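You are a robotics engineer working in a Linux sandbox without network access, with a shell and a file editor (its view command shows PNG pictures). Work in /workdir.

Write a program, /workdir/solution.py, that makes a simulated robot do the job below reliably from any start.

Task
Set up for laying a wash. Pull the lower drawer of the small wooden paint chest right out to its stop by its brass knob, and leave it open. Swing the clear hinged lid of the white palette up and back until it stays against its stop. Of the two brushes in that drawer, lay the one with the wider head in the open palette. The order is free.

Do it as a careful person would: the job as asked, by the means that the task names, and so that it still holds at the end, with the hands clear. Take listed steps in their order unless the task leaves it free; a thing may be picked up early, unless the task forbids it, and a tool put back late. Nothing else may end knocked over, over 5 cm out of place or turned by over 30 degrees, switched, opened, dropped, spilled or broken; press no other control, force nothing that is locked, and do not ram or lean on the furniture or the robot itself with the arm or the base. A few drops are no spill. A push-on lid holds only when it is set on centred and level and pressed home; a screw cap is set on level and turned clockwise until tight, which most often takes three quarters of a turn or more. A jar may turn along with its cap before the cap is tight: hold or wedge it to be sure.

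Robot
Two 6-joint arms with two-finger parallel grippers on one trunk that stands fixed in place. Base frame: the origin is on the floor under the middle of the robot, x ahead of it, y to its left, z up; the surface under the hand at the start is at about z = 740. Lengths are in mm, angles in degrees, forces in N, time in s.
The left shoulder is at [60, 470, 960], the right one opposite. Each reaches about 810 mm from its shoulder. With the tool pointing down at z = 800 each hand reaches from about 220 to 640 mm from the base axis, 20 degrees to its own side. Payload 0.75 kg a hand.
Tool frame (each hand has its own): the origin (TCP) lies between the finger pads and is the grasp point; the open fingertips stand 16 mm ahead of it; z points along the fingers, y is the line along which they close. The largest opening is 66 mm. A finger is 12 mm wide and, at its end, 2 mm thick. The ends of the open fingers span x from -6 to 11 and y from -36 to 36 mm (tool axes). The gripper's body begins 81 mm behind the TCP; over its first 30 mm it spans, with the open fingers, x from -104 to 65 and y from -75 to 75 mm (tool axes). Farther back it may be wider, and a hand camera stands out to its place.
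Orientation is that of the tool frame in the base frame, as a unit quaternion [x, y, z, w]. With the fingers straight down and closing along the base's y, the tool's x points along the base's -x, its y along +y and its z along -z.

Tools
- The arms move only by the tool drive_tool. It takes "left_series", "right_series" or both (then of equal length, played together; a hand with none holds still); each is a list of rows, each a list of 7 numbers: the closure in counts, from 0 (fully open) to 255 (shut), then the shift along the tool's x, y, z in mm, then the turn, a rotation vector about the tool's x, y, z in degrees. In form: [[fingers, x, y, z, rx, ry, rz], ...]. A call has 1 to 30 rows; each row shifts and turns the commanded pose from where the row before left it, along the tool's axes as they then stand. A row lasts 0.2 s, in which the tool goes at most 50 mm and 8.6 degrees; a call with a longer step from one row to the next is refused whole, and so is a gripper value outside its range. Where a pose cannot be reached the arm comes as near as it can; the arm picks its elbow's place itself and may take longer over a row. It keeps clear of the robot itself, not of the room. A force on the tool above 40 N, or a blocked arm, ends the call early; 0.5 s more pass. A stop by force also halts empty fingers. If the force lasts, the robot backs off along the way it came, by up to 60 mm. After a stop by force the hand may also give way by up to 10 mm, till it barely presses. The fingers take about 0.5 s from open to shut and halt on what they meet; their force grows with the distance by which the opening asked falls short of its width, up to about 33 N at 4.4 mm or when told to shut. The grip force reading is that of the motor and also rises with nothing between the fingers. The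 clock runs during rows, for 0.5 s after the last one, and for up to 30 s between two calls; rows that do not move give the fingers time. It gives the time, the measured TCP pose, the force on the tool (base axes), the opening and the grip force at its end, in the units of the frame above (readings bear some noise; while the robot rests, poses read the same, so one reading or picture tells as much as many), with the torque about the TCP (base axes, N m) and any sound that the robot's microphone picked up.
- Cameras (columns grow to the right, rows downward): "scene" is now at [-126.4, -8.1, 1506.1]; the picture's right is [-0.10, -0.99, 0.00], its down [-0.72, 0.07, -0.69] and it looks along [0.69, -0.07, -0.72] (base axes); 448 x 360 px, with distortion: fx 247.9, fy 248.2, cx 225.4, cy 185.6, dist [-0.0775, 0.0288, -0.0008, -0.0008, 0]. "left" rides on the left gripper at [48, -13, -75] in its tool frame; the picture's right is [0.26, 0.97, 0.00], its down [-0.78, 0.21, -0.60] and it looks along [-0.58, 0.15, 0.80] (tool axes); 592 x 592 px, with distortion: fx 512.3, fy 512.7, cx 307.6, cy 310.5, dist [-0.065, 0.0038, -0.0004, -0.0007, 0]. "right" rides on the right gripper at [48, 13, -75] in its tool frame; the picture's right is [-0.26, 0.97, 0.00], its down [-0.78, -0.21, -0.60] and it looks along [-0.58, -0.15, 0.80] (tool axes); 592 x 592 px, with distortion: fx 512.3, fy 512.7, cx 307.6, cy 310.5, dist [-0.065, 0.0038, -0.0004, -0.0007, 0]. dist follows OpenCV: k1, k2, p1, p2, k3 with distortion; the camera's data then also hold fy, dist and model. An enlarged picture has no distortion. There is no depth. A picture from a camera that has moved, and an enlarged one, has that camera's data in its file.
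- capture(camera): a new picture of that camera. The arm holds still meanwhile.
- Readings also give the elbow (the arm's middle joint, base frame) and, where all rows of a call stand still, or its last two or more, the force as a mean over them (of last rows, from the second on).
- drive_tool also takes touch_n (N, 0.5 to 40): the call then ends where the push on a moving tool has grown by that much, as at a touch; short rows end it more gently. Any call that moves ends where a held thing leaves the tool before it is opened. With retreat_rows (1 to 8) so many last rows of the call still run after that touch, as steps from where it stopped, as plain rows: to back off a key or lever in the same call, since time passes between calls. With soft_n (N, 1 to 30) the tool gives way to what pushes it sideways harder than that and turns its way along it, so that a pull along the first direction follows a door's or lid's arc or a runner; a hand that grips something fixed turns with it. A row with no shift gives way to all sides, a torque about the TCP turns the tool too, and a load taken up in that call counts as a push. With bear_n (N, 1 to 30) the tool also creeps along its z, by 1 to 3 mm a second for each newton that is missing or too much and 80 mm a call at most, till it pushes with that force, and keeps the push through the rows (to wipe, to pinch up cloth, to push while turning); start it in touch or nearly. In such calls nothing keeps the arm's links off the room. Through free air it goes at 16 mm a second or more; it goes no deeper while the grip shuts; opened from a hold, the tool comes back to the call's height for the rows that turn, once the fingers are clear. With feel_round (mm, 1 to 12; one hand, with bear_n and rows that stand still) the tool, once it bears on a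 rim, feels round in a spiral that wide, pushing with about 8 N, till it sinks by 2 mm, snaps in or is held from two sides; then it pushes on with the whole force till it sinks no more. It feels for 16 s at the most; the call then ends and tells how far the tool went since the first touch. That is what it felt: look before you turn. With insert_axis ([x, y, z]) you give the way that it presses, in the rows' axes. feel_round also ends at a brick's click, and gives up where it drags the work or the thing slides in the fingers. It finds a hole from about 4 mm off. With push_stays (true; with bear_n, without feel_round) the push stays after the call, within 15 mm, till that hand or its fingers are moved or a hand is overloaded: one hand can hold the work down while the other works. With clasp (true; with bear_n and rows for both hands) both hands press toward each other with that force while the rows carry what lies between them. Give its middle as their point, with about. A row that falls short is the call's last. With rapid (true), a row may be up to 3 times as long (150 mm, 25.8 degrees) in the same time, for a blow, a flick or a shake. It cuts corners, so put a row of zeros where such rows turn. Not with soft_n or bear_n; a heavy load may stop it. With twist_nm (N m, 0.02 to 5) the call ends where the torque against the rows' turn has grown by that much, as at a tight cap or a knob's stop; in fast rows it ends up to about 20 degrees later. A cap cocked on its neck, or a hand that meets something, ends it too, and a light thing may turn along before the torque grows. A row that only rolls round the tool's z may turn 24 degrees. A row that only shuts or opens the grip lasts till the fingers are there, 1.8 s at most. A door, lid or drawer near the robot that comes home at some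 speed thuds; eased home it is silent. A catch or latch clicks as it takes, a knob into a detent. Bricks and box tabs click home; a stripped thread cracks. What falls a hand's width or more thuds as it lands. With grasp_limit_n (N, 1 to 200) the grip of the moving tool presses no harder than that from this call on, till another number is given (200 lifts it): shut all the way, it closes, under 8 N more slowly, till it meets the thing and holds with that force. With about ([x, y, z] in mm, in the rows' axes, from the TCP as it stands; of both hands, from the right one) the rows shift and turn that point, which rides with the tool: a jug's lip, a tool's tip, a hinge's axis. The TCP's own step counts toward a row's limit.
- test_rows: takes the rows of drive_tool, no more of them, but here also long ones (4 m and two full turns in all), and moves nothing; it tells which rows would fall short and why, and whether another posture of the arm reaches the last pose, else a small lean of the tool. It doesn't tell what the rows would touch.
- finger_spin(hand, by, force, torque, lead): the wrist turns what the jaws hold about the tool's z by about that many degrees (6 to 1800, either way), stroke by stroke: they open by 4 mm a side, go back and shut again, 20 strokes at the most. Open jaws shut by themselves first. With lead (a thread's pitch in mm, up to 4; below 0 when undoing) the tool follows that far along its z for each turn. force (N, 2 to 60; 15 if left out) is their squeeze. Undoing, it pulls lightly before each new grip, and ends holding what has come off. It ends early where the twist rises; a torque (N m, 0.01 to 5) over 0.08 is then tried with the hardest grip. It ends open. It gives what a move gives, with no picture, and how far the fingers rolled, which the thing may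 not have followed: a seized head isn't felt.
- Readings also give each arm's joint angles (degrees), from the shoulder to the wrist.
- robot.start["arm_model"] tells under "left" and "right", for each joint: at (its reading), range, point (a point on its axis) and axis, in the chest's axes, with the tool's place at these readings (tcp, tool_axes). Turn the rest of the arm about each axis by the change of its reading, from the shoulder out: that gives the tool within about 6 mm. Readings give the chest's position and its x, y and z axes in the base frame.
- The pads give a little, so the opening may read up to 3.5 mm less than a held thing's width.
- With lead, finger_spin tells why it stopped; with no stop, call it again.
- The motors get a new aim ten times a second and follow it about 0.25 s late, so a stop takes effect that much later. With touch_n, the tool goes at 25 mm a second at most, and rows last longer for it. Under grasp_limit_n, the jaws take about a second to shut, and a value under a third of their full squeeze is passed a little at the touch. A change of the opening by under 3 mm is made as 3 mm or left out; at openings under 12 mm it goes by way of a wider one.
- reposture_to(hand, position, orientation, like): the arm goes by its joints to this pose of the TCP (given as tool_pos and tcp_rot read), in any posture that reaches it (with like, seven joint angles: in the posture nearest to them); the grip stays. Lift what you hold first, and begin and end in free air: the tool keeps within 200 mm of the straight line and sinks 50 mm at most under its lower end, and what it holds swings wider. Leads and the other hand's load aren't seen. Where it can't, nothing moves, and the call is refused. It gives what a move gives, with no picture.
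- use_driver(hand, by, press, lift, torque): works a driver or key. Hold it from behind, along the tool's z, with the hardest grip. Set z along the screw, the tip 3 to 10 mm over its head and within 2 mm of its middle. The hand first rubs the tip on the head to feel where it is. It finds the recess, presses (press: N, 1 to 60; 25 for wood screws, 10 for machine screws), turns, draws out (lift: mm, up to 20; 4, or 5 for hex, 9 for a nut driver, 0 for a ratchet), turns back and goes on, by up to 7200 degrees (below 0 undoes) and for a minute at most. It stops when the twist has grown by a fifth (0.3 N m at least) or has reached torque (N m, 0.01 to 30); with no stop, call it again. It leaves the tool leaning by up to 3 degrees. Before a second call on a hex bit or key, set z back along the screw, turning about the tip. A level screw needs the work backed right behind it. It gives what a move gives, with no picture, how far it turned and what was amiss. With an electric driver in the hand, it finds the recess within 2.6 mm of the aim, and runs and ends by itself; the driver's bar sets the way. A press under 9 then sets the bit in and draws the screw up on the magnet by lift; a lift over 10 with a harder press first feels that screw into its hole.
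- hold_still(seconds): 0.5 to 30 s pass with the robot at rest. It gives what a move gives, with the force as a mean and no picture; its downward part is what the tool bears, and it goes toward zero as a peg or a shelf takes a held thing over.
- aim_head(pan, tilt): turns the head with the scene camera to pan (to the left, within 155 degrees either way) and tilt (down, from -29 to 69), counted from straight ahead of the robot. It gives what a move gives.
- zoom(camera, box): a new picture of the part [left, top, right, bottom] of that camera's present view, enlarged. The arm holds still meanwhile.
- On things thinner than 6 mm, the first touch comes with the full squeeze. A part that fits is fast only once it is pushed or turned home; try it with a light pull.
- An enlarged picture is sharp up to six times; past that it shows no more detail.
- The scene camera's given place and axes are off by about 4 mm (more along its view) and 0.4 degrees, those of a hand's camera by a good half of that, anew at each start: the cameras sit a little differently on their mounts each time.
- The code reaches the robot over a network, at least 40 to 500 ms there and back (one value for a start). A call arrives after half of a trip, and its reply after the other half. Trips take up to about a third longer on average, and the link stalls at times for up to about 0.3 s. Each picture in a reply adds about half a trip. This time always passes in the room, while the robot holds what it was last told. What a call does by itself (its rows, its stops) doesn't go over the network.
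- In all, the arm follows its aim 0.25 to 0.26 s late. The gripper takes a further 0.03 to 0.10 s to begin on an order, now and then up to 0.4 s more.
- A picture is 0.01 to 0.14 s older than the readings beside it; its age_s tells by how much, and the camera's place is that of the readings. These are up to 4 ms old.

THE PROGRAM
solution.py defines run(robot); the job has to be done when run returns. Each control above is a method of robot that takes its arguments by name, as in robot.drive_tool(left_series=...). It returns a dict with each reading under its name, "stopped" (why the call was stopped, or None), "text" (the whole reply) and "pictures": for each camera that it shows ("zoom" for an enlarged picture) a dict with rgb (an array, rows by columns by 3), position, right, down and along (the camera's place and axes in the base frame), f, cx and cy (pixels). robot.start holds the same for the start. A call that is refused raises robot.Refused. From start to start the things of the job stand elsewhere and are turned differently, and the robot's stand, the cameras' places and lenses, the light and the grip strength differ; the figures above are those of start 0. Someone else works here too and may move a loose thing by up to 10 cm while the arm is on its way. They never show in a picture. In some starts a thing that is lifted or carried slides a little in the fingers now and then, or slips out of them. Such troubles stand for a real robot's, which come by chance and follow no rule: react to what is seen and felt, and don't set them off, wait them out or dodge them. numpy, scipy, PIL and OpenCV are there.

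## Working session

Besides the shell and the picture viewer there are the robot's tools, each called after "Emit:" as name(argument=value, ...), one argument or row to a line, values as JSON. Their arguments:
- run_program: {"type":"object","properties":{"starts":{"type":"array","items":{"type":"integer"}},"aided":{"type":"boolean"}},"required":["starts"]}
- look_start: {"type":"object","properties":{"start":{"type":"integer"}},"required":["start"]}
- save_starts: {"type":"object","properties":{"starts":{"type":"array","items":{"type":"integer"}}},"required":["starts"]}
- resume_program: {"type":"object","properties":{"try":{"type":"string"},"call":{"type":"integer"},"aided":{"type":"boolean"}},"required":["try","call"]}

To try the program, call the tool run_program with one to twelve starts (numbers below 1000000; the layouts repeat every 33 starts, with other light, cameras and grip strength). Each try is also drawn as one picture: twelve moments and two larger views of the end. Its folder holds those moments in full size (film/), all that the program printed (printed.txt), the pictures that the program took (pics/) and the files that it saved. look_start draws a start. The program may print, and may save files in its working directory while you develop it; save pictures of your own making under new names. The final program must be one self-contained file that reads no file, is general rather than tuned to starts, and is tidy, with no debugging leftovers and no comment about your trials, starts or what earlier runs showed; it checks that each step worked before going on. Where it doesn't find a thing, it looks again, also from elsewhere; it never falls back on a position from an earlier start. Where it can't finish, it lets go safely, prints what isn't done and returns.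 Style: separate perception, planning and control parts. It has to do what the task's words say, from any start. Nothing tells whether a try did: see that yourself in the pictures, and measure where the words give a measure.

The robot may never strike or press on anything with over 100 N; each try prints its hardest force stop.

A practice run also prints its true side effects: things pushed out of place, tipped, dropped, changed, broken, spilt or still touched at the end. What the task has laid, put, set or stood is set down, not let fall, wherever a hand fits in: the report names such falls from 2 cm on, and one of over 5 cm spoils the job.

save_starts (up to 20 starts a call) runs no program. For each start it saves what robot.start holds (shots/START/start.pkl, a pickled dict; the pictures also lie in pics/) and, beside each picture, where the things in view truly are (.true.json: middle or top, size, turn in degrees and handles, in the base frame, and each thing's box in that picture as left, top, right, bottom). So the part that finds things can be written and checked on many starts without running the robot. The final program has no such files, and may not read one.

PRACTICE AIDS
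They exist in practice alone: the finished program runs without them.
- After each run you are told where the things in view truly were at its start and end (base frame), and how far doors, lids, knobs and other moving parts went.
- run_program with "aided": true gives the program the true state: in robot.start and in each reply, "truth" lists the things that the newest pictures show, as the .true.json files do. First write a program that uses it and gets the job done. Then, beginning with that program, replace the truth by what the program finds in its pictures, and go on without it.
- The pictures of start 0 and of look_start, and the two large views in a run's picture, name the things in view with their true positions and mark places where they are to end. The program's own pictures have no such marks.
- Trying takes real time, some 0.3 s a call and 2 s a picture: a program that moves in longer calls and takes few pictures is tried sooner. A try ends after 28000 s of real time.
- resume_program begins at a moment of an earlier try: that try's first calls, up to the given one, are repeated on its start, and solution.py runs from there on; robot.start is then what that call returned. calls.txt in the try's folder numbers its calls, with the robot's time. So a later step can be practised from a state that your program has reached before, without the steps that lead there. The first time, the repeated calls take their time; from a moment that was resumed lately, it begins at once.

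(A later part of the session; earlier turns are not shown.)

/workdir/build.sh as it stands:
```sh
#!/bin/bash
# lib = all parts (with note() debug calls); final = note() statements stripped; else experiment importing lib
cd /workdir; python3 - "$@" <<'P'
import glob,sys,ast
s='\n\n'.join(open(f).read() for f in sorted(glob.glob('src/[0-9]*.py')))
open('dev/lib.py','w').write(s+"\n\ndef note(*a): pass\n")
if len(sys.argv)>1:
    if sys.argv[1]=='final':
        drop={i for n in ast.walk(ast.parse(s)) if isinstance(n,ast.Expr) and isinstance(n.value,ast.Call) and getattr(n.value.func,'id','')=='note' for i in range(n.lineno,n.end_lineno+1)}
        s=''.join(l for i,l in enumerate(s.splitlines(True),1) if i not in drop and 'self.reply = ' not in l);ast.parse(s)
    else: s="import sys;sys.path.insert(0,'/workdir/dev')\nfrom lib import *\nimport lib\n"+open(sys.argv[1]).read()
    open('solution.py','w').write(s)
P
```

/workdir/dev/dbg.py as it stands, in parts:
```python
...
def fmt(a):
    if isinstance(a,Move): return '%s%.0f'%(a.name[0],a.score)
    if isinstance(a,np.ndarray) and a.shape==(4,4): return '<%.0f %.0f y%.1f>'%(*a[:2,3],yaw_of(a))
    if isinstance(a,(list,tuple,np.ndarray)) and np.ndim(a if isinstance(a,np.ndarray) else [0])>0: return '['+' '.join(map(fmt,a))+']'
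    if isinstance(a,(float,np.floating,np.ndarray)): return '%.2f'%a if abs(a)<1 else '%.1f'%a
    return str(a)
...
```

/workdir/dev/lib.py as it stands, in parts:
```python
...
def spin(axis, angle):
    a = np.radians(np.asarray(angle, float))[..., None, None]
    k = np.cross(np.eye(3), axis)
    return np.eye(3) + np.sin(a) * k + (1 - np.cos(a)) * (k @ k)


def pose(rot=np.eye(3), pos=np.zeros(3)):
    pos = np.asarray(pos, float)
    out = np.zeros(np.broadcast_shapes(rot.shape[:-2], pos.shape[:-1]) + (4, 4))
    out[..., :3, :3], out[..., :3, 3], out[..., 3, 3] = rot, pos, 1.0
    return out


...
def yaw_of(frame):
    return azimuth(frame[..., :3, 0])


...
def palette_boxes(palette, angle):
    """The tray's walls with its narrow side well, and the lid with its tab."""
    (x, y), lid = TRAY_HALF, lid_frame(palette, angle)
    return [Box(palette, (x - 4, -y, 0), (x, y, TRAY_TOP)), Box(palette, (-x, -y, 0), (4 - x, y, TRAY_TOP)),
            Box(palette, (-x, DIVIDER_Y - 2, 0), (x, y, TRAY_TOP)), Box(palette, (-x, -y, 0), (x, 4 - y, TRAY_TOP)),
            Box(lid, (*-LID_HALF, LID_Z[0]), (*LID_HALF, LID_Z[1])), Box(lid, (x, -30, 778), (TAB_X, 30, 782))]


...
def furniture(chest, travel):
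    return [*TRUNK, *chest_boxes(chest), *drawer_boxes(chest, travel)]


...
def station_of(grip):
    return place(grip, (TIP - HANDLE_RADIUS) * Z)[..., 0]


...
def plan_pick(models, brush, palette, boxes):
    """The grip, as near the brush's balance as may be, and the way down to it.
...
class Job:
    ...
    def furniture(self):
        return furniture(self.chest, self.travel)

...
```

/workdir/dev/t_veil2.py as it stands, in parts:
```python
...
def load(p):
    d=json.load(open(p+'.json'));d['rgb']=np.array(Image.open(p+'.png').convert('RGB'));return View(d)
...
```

```bash
cd /workdir; sed -n 330,660p src/2_planning.py
```

```text
                      *((80, side * LID_HALF[1], 90 * side) for side in (1, -1))])
    edge, roll, skew, tilt, end_skew, end_tilt = grid(range(len(edges)), (90, -90), (0, -30, 30),
                                                      (0, 30) if first else (10,), (0, -35, 35), (-40, -15, 10))
    rim = flat_pose(*edges[edge.astype(int)].T)
    angles = np.r_[first, np.linspace(first + 15, last, 6)] if first else np.linspace(20, last, 7)
    rot = (spin(Y, -np.linspace(tilt, end_tilt, 7).T)
           @ tool_rot(180 + np.linspace(skew, end_skew, 7).T, 0, roll[:, None]))
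    lower_tip = shift(points(0, np.sign(roll) * FULL_OPENING / 2, -TIP))
    brink = 6 * np.sin(np.radians(abs(skew))) - 11 * (edge == 0)
    bearing = pose(rot, points(brink - 1, 0, LID_Z[0])[:, None]) @ shift(13 * Z) @ lower_tip[:, None]
    balanced = np.clip((angles - 55) / 25, first > 0, 1)[:, None, None]
    shallow = (edges[edge.astype(int), 2] != 0) & (not first)
    hold = bearing + balanced * (pose(rot, points(np.where(shallow, -4, -22), 0, np.mean(LID_Z))[:, None]) - bearing)
    arc = lid_frame(pose(), angles) @ rim[:, None] @ hold
    if first:
        lead = [arc[:, 0] @ shift(-back * Z) for back in (80, 60, 40, 20)]
    else:
        rot = spin(Y, -17) @ tool_rot(180 + skew, 0, roll)
        lead = [rim @ pose(rot, points(brink + out, 0, z)) @ lower_tip
                for out, z in ((45, 835), (26, 768), (-1, 776), (-9, 793))]
    tools = palette @ through(*lead, arc, arc[:, -1] @ shift(-70 * Z))
    work = [*ROOM, *palette_boxes(palette, np.r_[[first] * 4, angles, last])]
    cost = (5 * (edge > 0) * (not first) + 0.08 * (abs(skew) + abs(end_tilt)) + 0.04 * abs(end_skew - skew)
            + shallow * ((10 - end_tilt) / 10) ** 2 - 18)
    return best_path(model, tools, FULL_OPENING, boxes, work, cost)


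def plan_swing(models, palette, boxes):
    """One stretch if an arm can follow the lid all the way; else one arm hands the lid over to the other."""
    options = [[plan_stretch(model, palette, 0, LID_STOP, boxes)] for model in models.values()]
    for angle, (lifter, taker) in itertools.product((55, 35), itertools.permutations(models.values())):
        if max(map(shortfall, options)) > -8:
            break
        lift = plan_stretch(lifter, palette, 0, angle, boxes)
        if lift.score > -np.inf:
            held = [box for joints in lift.joints[-2:] for box in arm_boxes(lifter, joints)]
            options.append([lift, plan_stretch(taker, palette, angle, LID_STOP, [*boxes, *held])])
    return max(options, key=lambda moves: shortfall(moves) - 4 * len(moves))


def plan_tip_back(models, palette, boxes):
    """The jaws go in under a lid that stands about upright, and the back of a finger pushes it over."""
    return max((plan_stretch(model, palette, 45, LID_UPRIGHT, boxes) for model in models.values()), key=score_of)


KNOB_OPENING = 44.0
PULLS = np.r_[0, 25, 70, 115, DRAWER_TRAVEL + np.arange(0, 21, 4)]


def plan_pull(models, chest, travel, boxes):
    """The path runs: off the knob, on it through the pulls that are still to be made, and up."""
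    heading, dip = grid((0, -10, 10), (28, 36, 44, 52))
    travels = np.maximum(PULLS, travel)
    on = pose(tool_rot(heading, dip)[:, None], points(-travels - 3, 0, KNOB_Z))
    tools = chest @ through(on[:, 0] @ shift(-60 * Z), on, shift([-15, 0, 50]) @ on[:, -1])
    work = [*ROOM, *chest_boxes(chest), *drawer_boxes(chest, np.r_[travel, travels, DRAWER_TRAVEL])]
    cost = abs(heading) * 0.4 + (dip - 28) * 0.25 - 8
    return max((best_path(model, tools, KNOB_OPENING, boxes, work, cost) for model in models.values()), key=score_of)


def plan_opening(models, palette, chest):
    """Whether the drawer had better be pulled before the lid is swung, and the moves for both."""
    options = []
    for travel, angle in ((0, LID_STOP), (DRAWER_TRAVEL, 0)):
        moves = [plan_pull(models, chest, 0, [*TRUNK, *palette_boxes(palette, angle)])]
        if moves[0].score > -np.inf:
            moves += plan_swing(models, palette, furniture(chest, travel))
        options.append((travel > 0, moves))
        if shortfall(moves) > -4 or separation(outline(palette), open_drawer(chest)) < 6:
            break
    return max(options, key=lambda option: shortfall(option[1]))


# ---- where the palette should lie ----

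FARTHEST_SHIFT = 48.5
FARTHEST_TURN = 28.0


class Impasse(Trouble):
    """As things lie, there is no way to open the palette."""


def open_drawer(chest):
    front, *_, knob = drawer_boxes(chest, DRAWER_TRAVEL + 4)
    return [front._replace(high=(200, *front.high[1:])), knob]


def separation(these, those):
    """How far two sets of upright boxes lie apart, seen from above; below zero where they overlap."""
    def beyond(a, b):
        corners = carried(np.linalg.inv(a.frame) @ b.frame, grid(*zip(b.low, b.high)).T[::2])[..., :2]
        return np.maximum(corners.min(-2) - a.high[:2], a.low[:2] - corners.max(-2)).max(-1)
    return np.min([np.maximum(beyond(a, b), beyond(b, a)) for a in these for b in those], 0)


def room_to_open(places, chest):
    """The room that a palette has for swinging its lid back and for standing beside the open drawer."""
    def behind(box):
        lean, height = np.radians(LID_STOP - 90), min(box.high[2] - HINGE[2], 2 * LID_HALF[0])
        reach = (LID_Z[1] - HINGE[2]) / np.cos(lean) + height * np.tan(lean)
        return separation([Box(places, (HINGE[0] - reach, -LID_HALF[1], 0), (HINGE[0], LID_HALF[1], 0))], [box])

    fixed, drawer = [DECK, *chest_boxes(chest)], open_drawer(chest)
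    trays = Box(places, (*-TRAY_HALF, 0), (*TRAY_HALF, 0))
    beside_drawer = np.min([separation([trays], drawer), *map(behind, drawer)], 0)
    return np.min([separation(outline(places), fixed), *map(behind, fixed), beside_drawer + 5], 0)


def places_around(frame, reach, step, turns):
    ticks = step * np.arange(-(reach // step), reach // step + 1)
    x, y, turn = grid(ticks, ticks, turns)
    return (shift(points(x, y, 0)) @ frame @ flat_pose(0, 0, turn))[np.hypot(x, y) <= reach]


def supported(places, home, chest):
    """Whether places lie well within the table's front edge, or no nearer to it than the palette was."""
    def depth(frames):
        return place(np.linalg.inv(chest @ TABLE_EDGE), frames[..., :3, 3])[..., 0]
    return depth(places) >= min(depth(home), 95) - 8


def best_place(models, places, bonus, merit, boxes):
    """The place that is best for the next steps, counting the effort and the risk of getting there; or None.
    The first place is where the palette lies now."""
    palette, away = places[0], np.arange(len(places)) > 0
    distance, turn = apart(places, palette)
    bonus = bonus - distance * 0.04 - turn * 0.06 - 6 * away
    hope = bonus + np.where(away, shortfall(plan_shove(models, palette, palette, boxes)), FAR)
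    best, most = None, -np.inf
    for tried in range(150):
        i = hope.argmax()
        if hope[i] <= most + 4 + 0.2 * tried:
            break
        hope[mismatch(places, places[i]) < 20 if i else 0] = -np.inf
        worth = bonus[i] + (shortfall(plan_shove(models, palette, places[i], boxes)) if i else 0)
        for moves in merit(places[i]) if worth > most else ():
            worth += shortfall(moves)
            if worth <= most:
                break
        if worth > most:
            best, most = places[i], worth
    return best


def open_places(palette, anchor, home, chest):
    """The palette's present place and those around an anchor, and how well it would stand open at each."""
    places = np.concatenate([[palette], places_around(anchor, FARTHEST_SHIFT - 1, 4, np.arange(-26, 27, 2))])
    distance, turn = apart(places, anchor)[0], apart(places, home)[1]
    room = room_to_open(places, chest)
    bonus = (np.interp(room, (-8, 8, 20), (-27, 8, 20)) - np.maximum(turn - 23, 0) * 0.7
             - np.interp(distance, (30, 40, 44, FARTHEST_SHIFT), (0, 3, 8, 24)))
    allowed = (room > -8) & (distance < FARTHEST_SHIFT) & (turn < FARTHEST_TURN) & supported(places, home, chest)
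    return places, np.where(allowed, bonus, -np.inf)


def plan_open_place(models, palette, home, chest, boxes):
    """Where the palette is to end: with room for its lid and the drawer, and near its own place.
    One that already lies farther off and cannot be taken back shut is opened about there."""
    def merit(spot):
        yield plan_opening(models, spot, chest)[1]

    if separation(outline(palette), [DECK]) < -25:
        raise Impasse("the palette is wedged under the robot's deck")
    for anchor in (home, palette) if apart(palette, home)[0] > FARTHEST_SHIFT else (home,):
        spot = best_place(models, *open_places(palette, anchor, home, chest), merit, boxes)
        if spot is not None:
            return spot
    raise Impasse("the palette has no room to stand open beside the open drawer within 5 cm of its place")


def has_strayed(palette, home):
    return np.greater(apart(palette, home), (FARTHEST_SHIFT, FARTHEST_TURN + 1)).any()


def plan_return(models, palette, home, chest, boxes):
    places, bonus = open_places(palette, home, home, chest)
    return plan_tow(models, palette, places[(bonus - 0.1 * mismatch(places, palette)).argmax()], boxes)


def plan_pry_place(models, palette, end, chest, boxes, force):
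    """Where the catch is to be undone; if it can be, where the palette is or where it is to end."""
    def merit(spot):
        yield plan_pry(models, spot, boxes, force)
        if mismatch(spot, end) > 0:
            yield plan_shove(models, spot, end, boxes)

    places = np.concatenate([[palette, end], places_around(palette, 115, 35, np.arange(-48, 49, 12))])
    room = separation(outline(places), boxes)
    allowed = (room >= min(room[0], 15)) & supported(places, palette, chest)
    spot = best_place(models, places, np.where(allowed, -4.0 * (mismatch(places, end) > 0), -np.inf), merit, boxes)
    if spot is None:
        raise Impasse("the hands cannot get at the palette's corners")
    return spot


# ---- the brush ----

BRUSH_OPENING = 24.0
BRUSH_OUTLINE = np.vstack([points(np.linspace(-HANDLE_HALF, HANDLE_HALF, 7), 0, 0),
                           points(*grid((HANDLE_HALF + 30, BRUSH_END), (-WIDE_HEAD / 2, WIDE_HEAD / 2)), 0)])
BALANCE = 38.0
EASY_SCORE = 8.0


def floor_at(spot, palette, chest):
    in_tray, in_chest = (place(np.linalg.inv(frame), spot)[:2] for frame in (palette, chest))
    if (abs(in_tray) < TRAY_HALF).all():
        return TRAY_FLOOR
    return DRAWER_FLOOR if in_chest[0] > CHEST_FRONT - DRAWER_TRAVEL and abs(in_chest[1]) < 180 else TABLE_Z


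def lies_in_tray(brush, palette):
    ends = place(np.linalg.inv(palette) @ brush, points([-50, 50], 0, 0))
    return (abs(ends[:, :2]) < TRAY_HALF).all()


def holds_brush(width):
    return 4 < width < 2 * HANDLE_RADIUS + 5


def station_of(grip):
    return place(grip, (TIP - HANDLE_RADIUS) * Z)[..., 0]


def has_slid(before, now):
    """Whether two grips differ by enough to make another hand miss the handle."""
    stations = points([BALANCE - 32, BALANCE + 32], 0, 0)
    return (abs(place(before @ np.linalg.inv(now), stations) - stations) > [14, 8, 8]).any()


def brush_grips(station):
    """Tool poses in the brush frame that pinch the handle there, with the fingertips down at the floor."""
    tilt, lean, flip = grid(np.arange(-36, 37, 12), np.arange(-28, 29, 4), (0, 180))
    rot = spin(X, lean) @ tool_rot(0, 90 + tilt, flip)
    return pose(rot, points(station, 0, 5 * np.sin(np.radians(abs(tilt))) - HANDLE_RADIUS)) @ shift(-TIP * Z)


def descents(tools):
    return shift(points(0, 0, [90, 55, 25, 0])) @ tools.reshape(-1, 1, 4, 4)


def rate_grips(model, brush, grips, boxes):
    """A score for each grip on a brush that lies there."""
    score = rate_paths(model, descents(brush @ grips), BRUSH_OPENING, boxes, ROOM)[1]
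    return score.reshape(2, -1).max(0) - abs(grips[:, :2, 2]) @ [2, 4]


def tray_places(palette, boxes):
    """Places for the brush on the tray's floor, and what each costs for being near a wall or off the middle."""
    x, turn, end = grid((0, -25, 25, -50, 50), np.arange(-45, 46, 15), (90, -90))
    places = palette @ pose(spin(Z, turn + end), points(x, (DIVIDER_Y - TRAY_HALF[1]) / 2, TRAY_FLOOR + HANDLE_RADIUS))
    places = places @ shift((HANDLE_HALF - BRUSH_END) / 2 * X)
    room = gaps(carried(places, BRUSH_OUTLINE), boxes).min(-1)
    return places[room > 16], (abs(x) * 0.1 + np.maximum(28 - room, 0) * 0.4)[room > 16]


def table_places(chest, boxes):
    x, y, turn = grid((150, 250), np.arange(-200, 701, 100), np.arange(0, 360, 45))
    places = chest @ TABLE_EDGE @ pose(spin(Z, turn), points(x, y, TABLE_Z + HANDLE_RADIUS))
    return places, np.where(gaps(carried(places, BRUSH_OUTLINE), boxes).min(-1) > 30, 0, np.inf)


def rate_laying(model, grips, palette, boxes):
    return np.max([rate_grips(model, spot, grips, boxes) - cost for spot, cost in zip(*tray_places(palette, boxes))], 0)


def plan_pick(models, brush, palette, boxes):
    """The grip, as near the brush's balance as may be, and the way down to it.
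    A grip that also serves to lay the brush in the tray is preferred."""
    for aside in (0, 15, -15, 30, -30, -50):
        grips = brush_grips(BALANCE + aside)
        options = []
        for model in models.values():
            score = rate_grips(model, brush, grips, boxes)
            able = score > -np.inf
            if able.any():
                score[able] += 0.15 * np.clip(rate_laying(model, grips[able], palette, boxes), 0, 20)
                options.append((score.max(), grips[score.argmax()], model))
        if options:
            _, grip, model = max(options, key=lambda option: option[0])
            return grip, best_path(model, descents(brush @ grip), BRUSH_OPENING, boxes, ROOM)
    raise Trouble("no hand can get at the brush")


def plan_lay(model, grip, palette, boxes):
    places, cost = tray_places(palette, boxes)
    return best_path(model, descents(places @ grip), BRUSH_OPENING, boxes, ROOM, cost)


def plan_put_aside(model, grip, chest, boxes):
    places, cost = table_places(chest, boxes)
    return best_path(model, descents(places @ grip), BRUSH_OPENING, boxes, ROOM, cost)


def fingers_apart(a, b):
    """How far the fingers at tool pose b stay beside or ahead of those at a, when both pinch the handle."""
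    spots = carried(np.linalg.inv(a) @ b, np.vstack(finger_points(2 * HANDLE_RADIUS)))
    back = TIP - spots[..., 2]
    return np.maximum(abs(spots[..., 0]) - 6 - 0.4 * back, -back).min(-1)


def plan_meeting(giver, grip, taker, palette, eye, boxes):
    """The hands face each other where the eye sees the handle's slant, and the taker pinches it beside the giver's
    fingers. Gives the taker's grip and both moves; the paths run: off, on."""
    held = station_of(grip)
    grips = np.concatenate([brush_grips(min(held + aside, HANDLE_HALF - 6)) for aside in (-32, 32, -48)])
    opposed = pose(spin(X, 180)) @ grips @ shift(6 * Z)
    room = np.minimum(fingers_apart(grip, opposed), fingers_apart(opposed, grip))
    safety = 3 * np.minimum(room, 8) - 0.3 * abs(station_of(grips) - 20)
    best = (rate_laying(taker, grips, palette, boxes) + safety).argmax()
    x, z, heading, roll = grid((330, 420), (900, 980, 1060, 1140), (0, -25, 25), np.arange(0, 360, 30))
    brushes = pose(tool_rot(90 * SIDES[giver.name] + heading, 0, roll), points(x, 0, z))
    boxes = [*boxes, *ROOM]
    facing = abs(((brushes @ grip)[:, :3, 1] * unit(eye - brushes[:, :3, 3])).sum(-1))
    cost = np.where(gaps(carried(brushes, BRUSH_OUTLINE), boxes).min(-1) > 40,
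                    (z - 900) * 0.02 + np.interp(facing, (0.4, 0.75), (10, 0)), np.inf)
    rated = [rate_paths(model, through(brushes @ hold @ shift(-70 * Z), brushes @ hold), KNOB_OPENING, boxes, cost=cost)
             for model, hold in ((giver, grip), (taker, opposed[best]))]
    i = sum(score.reshape(2, -1).max(0) for _, score in rated).argmax()
    note("meeting", held, place(grips[best], TIP * Z)[0], room[best], facing[i], z[i], heading[i], roll[i])
    return grips[best], [max((Move(model.name, joints[k], score[k]) for k in (i, i + len(brushes))), key=score_of)
                         for model, (joints, score) in zip((giver, taker), rated)]
```

```bash
cd /workdir; cat dev/dbg.py; cat dev/e_dr.py; cat dev/e_run.py; cat mont.py; cat sub.py; ls runs/107_start278 | head -50; python3 mont.py 107_start278 294 298 302
```

```text
from lib import *
np.set_printoptions(suppress=True,precision=1,linewidth=200)
def truth(robot,cam='scene'): return {t['name']:t for t in robot.capture(camera=cam)['truth']}
def pal(robot,cam='scene'):
    t=truth(robot,cam);p=t.get('palette',{});return '%s y%s t%s lid %s'%([int(v) for v in p.get('centre',[])],p.get('yaw'),p.get('tilt'),t.get('palette lid',{}).get('now'))
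def setup(robot):
    j=Job(robot);j.park();j.eyes.turn(5,52);j.palette=j.find_palette();j.chest=j.find_chest()
    print('cal',[round(j.calibrate(n),2) for n in SIDES]);j.palette=j.find_palette()
    return j
import pickle
def save(j,name='state'): pickle.dump((j.models,j.palette,j.chest,j.lid_angle,j.travel,getattr(j,'home',None)),open(name+'.pkl','wb'))
def restore(robot,f):
    if 'scene' not in robot.start.get('pictures',{}): robot.start['pictures']=robot.capture(camera='scene')['pictures']
    if 'left_tool_pos' not in robot.start: robot.start.update({k:v for k,v in robot.hold_still(seconds=.5).items() if k!='pictures'})
    j=Job(robot);ms,j.palette,j.chest,j.lid_angle,j.travel,j.home=pickle.load(open('/workdir/'+f,'rb'))
    for n in ms: j.arms[n].model=ms[n]
    return j
import lib
def fmt(a):
    if isinstance(a,Move): return '%s%.0f'%(a.name[0],a.score)
    if isinstance(a,np.ndarray) and a.shape==(4,4): return '<%.0f %.0f y%.1f>'%(*a[:2,3],yaw_of(a))
    if isinstance(a,(list,tuple,np.ndarray)) and np.ndim(a if isinstance(a,np.ndarray) else [0])>0: return '['+' '.join(map(fmt,a))+']'
    if isinstance(a,(float,np.floating,np.ndarray)): return '%.2f'%a if abs(a)<1 else '%.1f'%a
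    return str(a)
def state(robot):
    r=robot.capture(camera='scene');t={x['name']:x for x in r.get('truth',[])};p=t.get('palette',{})
    return 'T[%s y%s t%s lid %s dr %s]'%(' '.join('%.0f'%v for v in p.get('centre',[])),p.get('yaw'),p.get('tilt'),t.get('palette lid',{}).get('now'),t.get('lower paint drawer',{}).get('now'))
def notes(robot,deep=(),out=None):
    def note(tag,*a):
        if tag=='miss' and max(a[:-1])<a[-1]+8: return
        print(tag,*map(fmt,a),state(robot) if tag in deep else '',flush=True,file=out)
    lib.note=note;return note
import traceback
def full(robot,pkl=None,deep=('survey','down'),trace=False,body=None,first=0,holder=None):
    out=open('notes.txt','w');jobs=[];cnt=[first]
    if pkl:
        if 'scene' not in robot.start.get('pictures',{}): robot.start['pictures']=robot.capture(camera='scene')['pictures']
        if 'left_tool_pos' not in robot.start: robot.start.update({k:v for k,v in robot.hold_still(seconds=.5).items() if k!='pictures'})
    init=Job.__init__
    def i2(self,r):
        init(self,r);jobs.append(self)
        if pkl:
            d,ms=pickle.load(open('/workdir/runs/'+pkl,'rb'));vars(self).update(d)
            for n in ms:
                if ms[n].offsets.any(): self.arms[n].model=ms[n]
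            if holder: self.holder=self.arms[holder];self.holder.opening=0
    Job.__init__=i2
    class R:
        def __getattr__(s,k):
            v=getattr(robot,k)
            if k in('start','Refused'): return v
            cnt[0]+=1;return v
    n0=notes(R(),(*deep,'f') if 'truth' in robot.start else (),out)
    def note(tag,*a):
        if tag=='TROUBLE': a=(str(a[0])[:70],'<'+' '.join(f.name for f in traceback.extract_tb(a[0].__traceback__)[1:])+'>')
        n0(tag,*a,*(['#%d'%cnt[0]] if tag in('survey','TROUBLE') else []))
        if tag=='survey':
            j=jobs[0];pickle.dump(({k:v for k,v in vars(j).items() if k not in('motion','arms','eyes','holder')},j.models),open('job%d.pkl'%cnt[0],'wb'))
    lib.note=note
    if trace:
        f0=Motion.follow
        def f1(m,paths,pace,push=None):
            try: f0(m,paths,pace,push)
            finally: note('f',*[x for n,p in paths.items() for x in (n[0],np.round(m.miss(n,np.atleast_2d(p)[-1])).astype(int).tolist(),'q',np.round(m.arms[n].joints).astype(int).tolist(),'F',np.round(m.reply[n+'_contact_force']).astype(int).tolist())],[f.name+str(f.lineno) for f in traceback.extract_stack() if f.filename.endswith('lib.py') and f.name not in('run','arrive')][-2:])
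        Motion.follow=f1
    if body: body(Job(R()),note)
    else: lib.run(R())
from dbg import *
def run(robot):
    f0=Motion.follow;j0=Motion.jaws;on=[0]
    def dr():
        t={x['name']:x for x in robot.capture(camera='scene').get('truth',[])}.get('lower paint drawer',{})
        return 'dr %s %s'%(t.get('now'),t.get('centre'))
    def who(): return [f.name+str(f.lineno) for f in traceback.extract_stack() if f.filename.endswith('lib.py') and f.name not in('run','arrive','travel','go','begin')][-1:]
    def f1(m,paths,pace,push=None):
        try: f0(m,paths,pace,push)
        finally:
            if on[0]: lib.note('F',*[x for n,p in paths.items() for x in (n[0],np.round(m.miss(n,np.atleast_2d(p)[-1])).astype(int).tolist(),m.arms[n].tool[:3,3],'w',m.arms[n].width)],who(),dr(),str(m.reply['stopped'])[:45])
    def j1(m,n,o):
        w=j0(m,n,o)
        if on[0]: lib.note('J',o,w,m.arms[n].tool[:3,3],who(),dr())
        return w
    Motion.follow=f1;Motion.jaws=j1
    for name in('pull','pick'):
        def wrapped(j,f=getattr(Job,name)):
            on[0]=1
            try: f(j)
            finally: on[0]=0
        setattr(Job,name,wrapped)
    full(robot)
from dbg import *
pt=lib.plan_transit;cnt=[0]
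def pt2(*a):
    try: return pt(*a)
    except Trouble: cnt[0]+=1;pickle.dump(a,open('transit%d.pkl'%cnt[0],'wb'));raise
lib.plan_transit=pt2
def run(robot): full(robot)
import sys,glob
from PIL import Image,ImageDraw
run=sys.argv[1];fs=[f for n in sys.argv[2:] for f in glob.glob('runs/%s/pics/%03d_*.png'%(run,int(n)))]
c=4 if len(fs)>6 else 3;w,h=448,360
W=Image.new('RGB',(c*w,h*((len(fs)+c-1)//c)))
for i,f in enumerate(fs):
    im=Image.open(f).convert('RGB');im.thumbnail((w,h));ImageDraw.Draw(im).text((4,4),f.split('/')[-1],fill='yellow');W.paste(im,((i%c)*w,(i//c)*h))
W.save('/tmp/m.png')
def sub(p,a,b,n=1):
    p={'G':'src/0_geometry.py','V':'src/1_perception.py','P':'src/2_planning.py','C':'src/3_control.py','J':'src/4_job.py'}.get(p,p)
    s=open(p).read();assert s.count(a)>=1,(p,a);open(p,'w').write(s.replace(a,b) if n==0 else s.replace(a,b,n))
def cut(p,a,z,b):
    p={'G':'src/0_geometry.py','V':'src/1_perception.py','P':'src/2_planning.py','C':'src/3_control.py','J':'src/4_job.py'}.get(p,p)
    s=open(p).read();i=s.index(a);j=s.index(z,i) if z else len(s);open(p,'w').write(s[:i]+b+s[j:])
G,V,P,C,J=['/workdir/src/'+n for n in ('0_geometry.py','1_perception.py','2_planning.py','3_control.py','4_job.py')]
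calls.txt
film
film.png
job125.pkl
job160.pkl
job17.pkl
job201.pkl
job228.pkl
job269.pkl
job309.pkl
job349.pkl
job389.pkl
job429.pkl
job469.pkl
job56.pkl
job90.pkl
notes.txt
pics
printed.txt
solution.py
```

View /tmp/m.png

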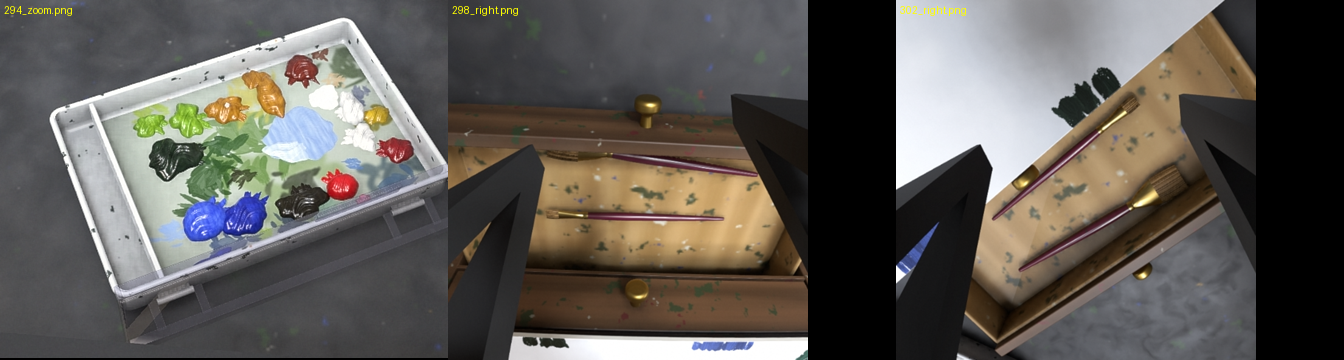

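```bash
cd /workdir; grep -n "brush\|survey\|TROUBLE\|pick\|hold" runs/107_start278/notes.txt | grep -v "^.*F " | sed -n 1,50p | cut -c1-200; python3 -c "
import json;d=json.load(open('runs/107_start278/pics/302_right.json'));print(d)"; sed -n 240,310p runs/107_start278/calls.txt | cut -c1-150; ls dev
```

```text
4:survey <427 107 y27.6> <642 -298 y4.4> 0 -2.0 #16 T[414 99 756 y28.0 t0 lid -0.0 dr 0.0]
10:survey <428 106 y27.6> <640 -298 y4.4> 0 -2.0 #55 T[414 99 756 y28.0 t0 lid -0.0 dr 0.0]
16:survey <427 107 y27.6> <640 -298 y4.4> 0 -2.0 #89 T[414 99 756 y28.0 t0 lid -0.0 dr 0.0]
25:survey <427 106 y28.9> <643 -297 y4.4> 0 0.00 #124 T[414 98 756 y29.0 t0 lid 2.6 dr 0.0]
38:survey <427 105 y28.8> <642 -298 y4.4> 109.0 -2.0 #159 T[414 98 756 y29.0 t0 lid 109.0 dr 0.0]
66:TROUBLE stopped in row 1 (right hand): the held thing left the tool; the comma <wrapped pull rest _send> #189 
70:survey <427 105 y28.8> <637 -298 y4.4> 109.0 160.0 #200 T[414 98 756 y29.0 t0 lid 109.0 dr 154.8]
71:brush 756.0 [<555 -222 y-86.0> 19.0] [<619 -281 y-84.0> 14.0] 
72:J 66.0 65.8 [296.6 -640.1 1082.4] [pick1921] dr 154.8 [576.0, -305.0, 769.0] 
79:pick r8 2.0 
80:J 24.0 23.5 [554.2 -261.0 860.5] [pick1928] dr 154.8 [576.0, -305.0, 769.0] 
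85:J 0 10.1 [556.0 -261.4 773.7] [pick1932] dr 153.0 [578.0, -305.0, 769.0] 
86:hold right 10.1 
88:hold right 10.1 
91:TROUBLE stopped in row 8 (right hand): the held thing left the tool; the comma <move_brush hand_over begin go travel f1 follow _send> #217 
95:survey <427 107 y28.8> <637 -298 y4.4> 109.0 157.0 #227 T[414 98 756 y29.0 t0 lid 109.0 dr 152.9]
96:brush 756.0 [<621 -281 y-84.0> 13.0] 
97:brush 744.0 
98:brush 756.0 [<624 -276 y-84.0> 13.0] [<551 -252 y-90.0> 9.4] 
99:brush 756.0 [<623 -272 y-86.0> 9.0] [<546 -253 y-92.0> 8.0] 
100:brush 744.0 
101:brush 744.0 
102:brush 740.0 
103:brush 740.0 
104:brush 740.0 
105:brush 740.0 
106:brush 740.0 
107:brush 740.0 
108:brush 740.0 
109:brush 740.0 
110:brush 740.0 
111:brush 740.0 
112:TROUBLE the wide brush is not to be seen <survey find_brush> #255 
116:survey <427 107 y28.8> <637 -298 y4.4> 109.0 158.0 #268 T[414 98 756 y29.0 t0 lid 109.0 dr 152.9]
117:brush 756.0 [<621 -281 y-84.0> 13.0] 
118:brush 744.0 
119:brush 756.0 [<624 -276 y-84.0> 11.0] [<551 -254 y-90.0> 10.0] 
120:brush 756.0 [<621 -272 y-86.0> 10.0] [<546 -253 y-92.0> 8.0] 
121:brush 744.0 
122:brush 744.0 
123:brush 740.0 
124:brush 740.0 
125:brush 740.0 
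126:brush 740.0 
127:brush 740.0 
128:brush 740.0 
129:brush 740.0 
130:brush 740.0 
131:brush 740.0 
132:brush 740.0 
{'position': [622.0, -381.6, 1066.7], 'right': [-0.584, -0.8117, -0.0017], 'down': [-0.7768, 0.5584, 0.2914], 'along': [-0.2356, 0.1714, -0.9567], 'f': 512.3, 'cx': 307.6, 'cy': 310.5, 'fy': 512.7, 'dist': [-0.065, 0.0038, -0.0004, -0.0007, 0], 'model': 'radial', 'age_s': 0.042}
240 642.8 s capture
241 644.7 s drive_tool
242 645.1 s capture
243 650.5 s drive_tool
244 650.9 s capture
245 670.0 s drive_tool
246 672.5 s drive_tool
247 674.2 s drive_tool
248 676.8 s drive_tool
249 680.5 s drive_tool
250 684.9 s drive_tool
251 685.4 s zoom
252 686.1 s zoom
253 686.6 s zoom
254 687.1 s zoom
255 687.7 s zoom
256 688.2 s capture
257 688.8 s zoom
258 690.0 s zoom
259 692.6 s drive_tool
260 696.1 s drive_tool
261 700.4 s drive_tool
262 700.8 s capture
263 708.3 s drive_tool
264 715.2 s drive_tool
265 716.2 s drive_tool
266 716.6 s capture
267 722.0 s drive_tool
268 727.1 s drive_tool
269 727.4 s capture
270 732.3 s drive_tool
271 736.4 s drive_tool
272 741.3 s drive_tool
273 741.6 s capture
274 742.6 s zoom
275 743.8 s zoom
276 744.9 s zoom
277 745.9 s zoom
278 747.0 s zoom
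279 748.1 s zoom
280 749.2 s zoom
281 750.2 s zoom
282 751.3 s zoom
283 752.4 s zoom
284 755.7 s drive_tool
285 758.1 s drive_tool
286 763.0 s drive_tool
287 767.8 s drive_tool
288 773.3 s drive_tool
289 777.6 s drive_tool
290 781.9 s drive_tool
291 787.0 s drive_tool
292 787.4 s zoom
293 788.0 s zoom
294 788.6 s zoom
295 789.1 s zoom
296 789.8 s zoom
297 790.2 s capture
298 790.7 s zoom
299 791.9 s zoom
300 796.3 s drive_tool
301 800.5 s drive_tool
302 800.8 s capture
303 808.3 s drive_tool
304 815.2 s drive_tool
305 816.2 s drive_tool
306 816.6 s capture
307 821.8 s drive_tool
308 827.0 s drive_tool
309 827.3 s capture
310 832.1 s drive_tool
__pycache__
cam.py
ctl.py
dbg.py
dims.py
e_all.py
e_b.py
e_dr.py
e_drag.py
e_fast.py
e_ho.py
e_ho2.py
e_lever.py
e_mu.py
e_nudge.py
e_pad.py
e_pin.py
e_pry.json
e_pry.py
e_res.py
e_run.py
e_run2.py
e_st.py
e_sw.py
e_t.py
e_tip.py
e_tow.py
e_wedge.py
e_wedge2.py
errm.py
fitfr.py
kin.py
knob.py
layouts.py
lib.py
models.pkl
pairs.pkl
pairs.py
pryb.py
rim.py
rim2.py
t_209.py
t_all.py
t_b2.py
t_b3.py
t_br.py
t_carry.py
t_cmp.py
t_dist.py
t_dr.py
t_e.py
t_eight.py
t_el.py
t_f.py
t_fk.py
t_ho.py
t_job.py
t_mc.py
t_mem.py
t_mv.py
t_nu.py
t_nu2.py
t_off.py
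t_per.py
t_pick.py
t_pick2.py
t_plan.py
t_r.py
t_room.py
t_s6.py
t_s6b.py
t_s6c.py
t_s6d.py
t_s6e.py
t_s6f.py
t_s6g.py
t_six.py
t_six2.py
t_sw.py
t_sw2.py
t_sw3.py
t_tab.py
t_tight.py
t_tilt.py
t_tow.py
t_tr.py
t_tr2.py
t_tr3.py
t_tr4.py
t_trk.py
t_veil2.py
t_veil3.py
t_viv.py
t_x.py
tape.py
twist1.py
```

View /workdir/runs/107_start278/pics/302_right.png

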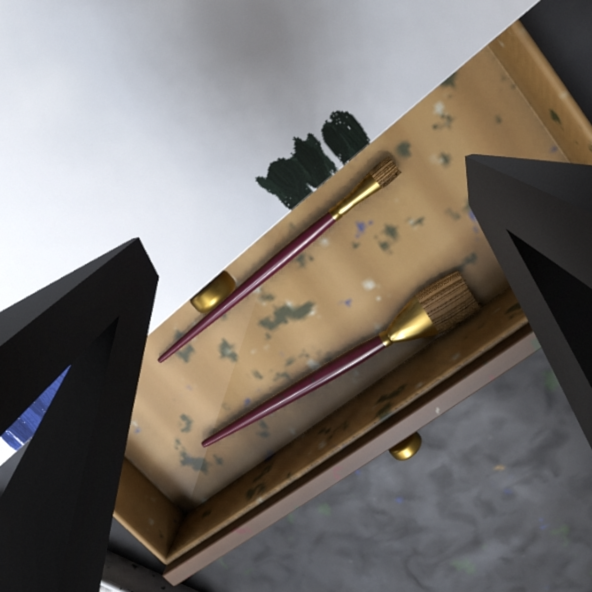

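```bash
cd /workdir; ./build.sh; cat dev/t_pick2.py | head -40; cat > dev/t_pick3.py <<'E'
from lib import *
import lib,pickle,sys
from dbg import fmt
lib.note=lambda *a:None
d,ms=pickle.load(open('/workdir/runs/107_start278/job228.pkl','rb'))
chest,pal=d['chest'],d['palette']
for tr in (157,153):
  boxes=[*furniture(chest,tr),*palette_boxes(pal,109)]
  for x in (-110,-105,-100,-95,-90,-85,-80,-40,-35,-30,-25,-20):
    row=[]
    for y,yaw in((45,-96),(45,-90),(-45,90),(-45,96)):
        b=chest@pose(spin(Z,yaw),[x,y,762])
        try: g,m=plan_pick(ms,b,pal,boxes);row.append('%s st%.0f'%(fmt(m),station_of(g)))
        except Trouble: row.append('-')
    print(tr,x,row)
b=pose(spin(Z,-92),[546,-253,762]);print((np.linalg.inv(chest)@b)[:2,3],yaw_of(np.linalg.inv(chest)@b))
E
cd dev; time python3 t_pick3.py
```

```text
from t_pick import *
import time
for run in sys.argv[1:]:
    d,ms=last(run);B=[*furniture(d['chest'],155),*palette_boxes(d['palette'],109)];c=d['chest']
    if run[-3:]=='132': print(place(np.linalg.inv(c),d['brush'][:3,3]))
    t=time.time()
    for x in (-105,-90,-75,-60,-45,-30,-15):
        o=[]
        for y in (-40,0,30,60,95):
            b=c@pose(spin(Z,-90),[x,y,762])
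            try: g,m=plan_pick(ms,b,d['palette'],B);o.append('%4s/%-3.0f'%(fmt(m),station_of(g)))
            except Trouble: o.append('   -    ')
        print(run,x,*o)
    print((time.time()-t)/35)
157 -110 ['-', '-', '-', '-']
157 -105 ['-', '-', '-', '-']
157 -100 ['r-0 st-13', '-', '-', 'r1 st-13']
157 -95 ['r-2 st6', '-', '-', 'r1 st6']
157 -90 ['r2 st21', 'r1 st40', 'r1 st36', 'r2 st21']
157 -85 ['r1 st36', 'r3 st42', 'r3 st42', 'r1 st36']
157 -80 ['r3 st36', 'r4 st36', 'r3 st38', 'r3 st36']
157 -40 ['r8 st38', 'r6 st38', 'r6 st38', 'r8 st38']
157 -35 ['r5 st38', '-', '-', 'r6 st39']
157 -30 ['r1 st39', '-', '-', 'r0 st39']
157 -25 ['-', '-', '-', '-']
157 -20 ['-', '-', '-', '-']
153 -110 ['-', '-', '-', '-']
153 -105 ['-', '-', '-', '-']
153 -100 ['-', '-', '-', '-']
153 -95 ['-', '-', '-', '-']
153 -90 ['r-2 st-14', '-', '-', 'r1 st-14']
153 -85 ['r0 st36', 'r1 st22', 'r1 st22', 'r1 st36']
153 -80 ['r2 st-12', 'r2 st36', 'r2 st36', 'r2 st-12']
153 -40 ['r8 st38', 'r6 st38', 'r6 st38', 'r8 st38']
153 -35 ['r5 st38', 'r0 st38', 'r-0 st38', 'r6 st39']
153 -30 ['r1 st39', '-', '-', 'r0 st39']
153 -25 ['-', '-', '-', '-']
153 -20 ['-', '-', '-', '-']
[-86.8  52.3] -96.40994037518807
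real	1m5.521s
user	1m4.237s
sys	0m1.363s
```

```bash
cd /workdir; grep -h "^brush 756" runs/*/notes.txt | awk '{n=gsub(/\[</,"&"); c[n]++} END{for(k in c) print k, c[k]}'; echo; for f in runs/0[6-9]*/notes.txt runs/1*/notes.txt; do awk -v f=$f '/^down/{d=1} d&&/^brush 756/{n=gsub(/\[</,"&"); if(n>1) print f, $0}' $f; done | head -20
```

```text
1 129
2 96
```

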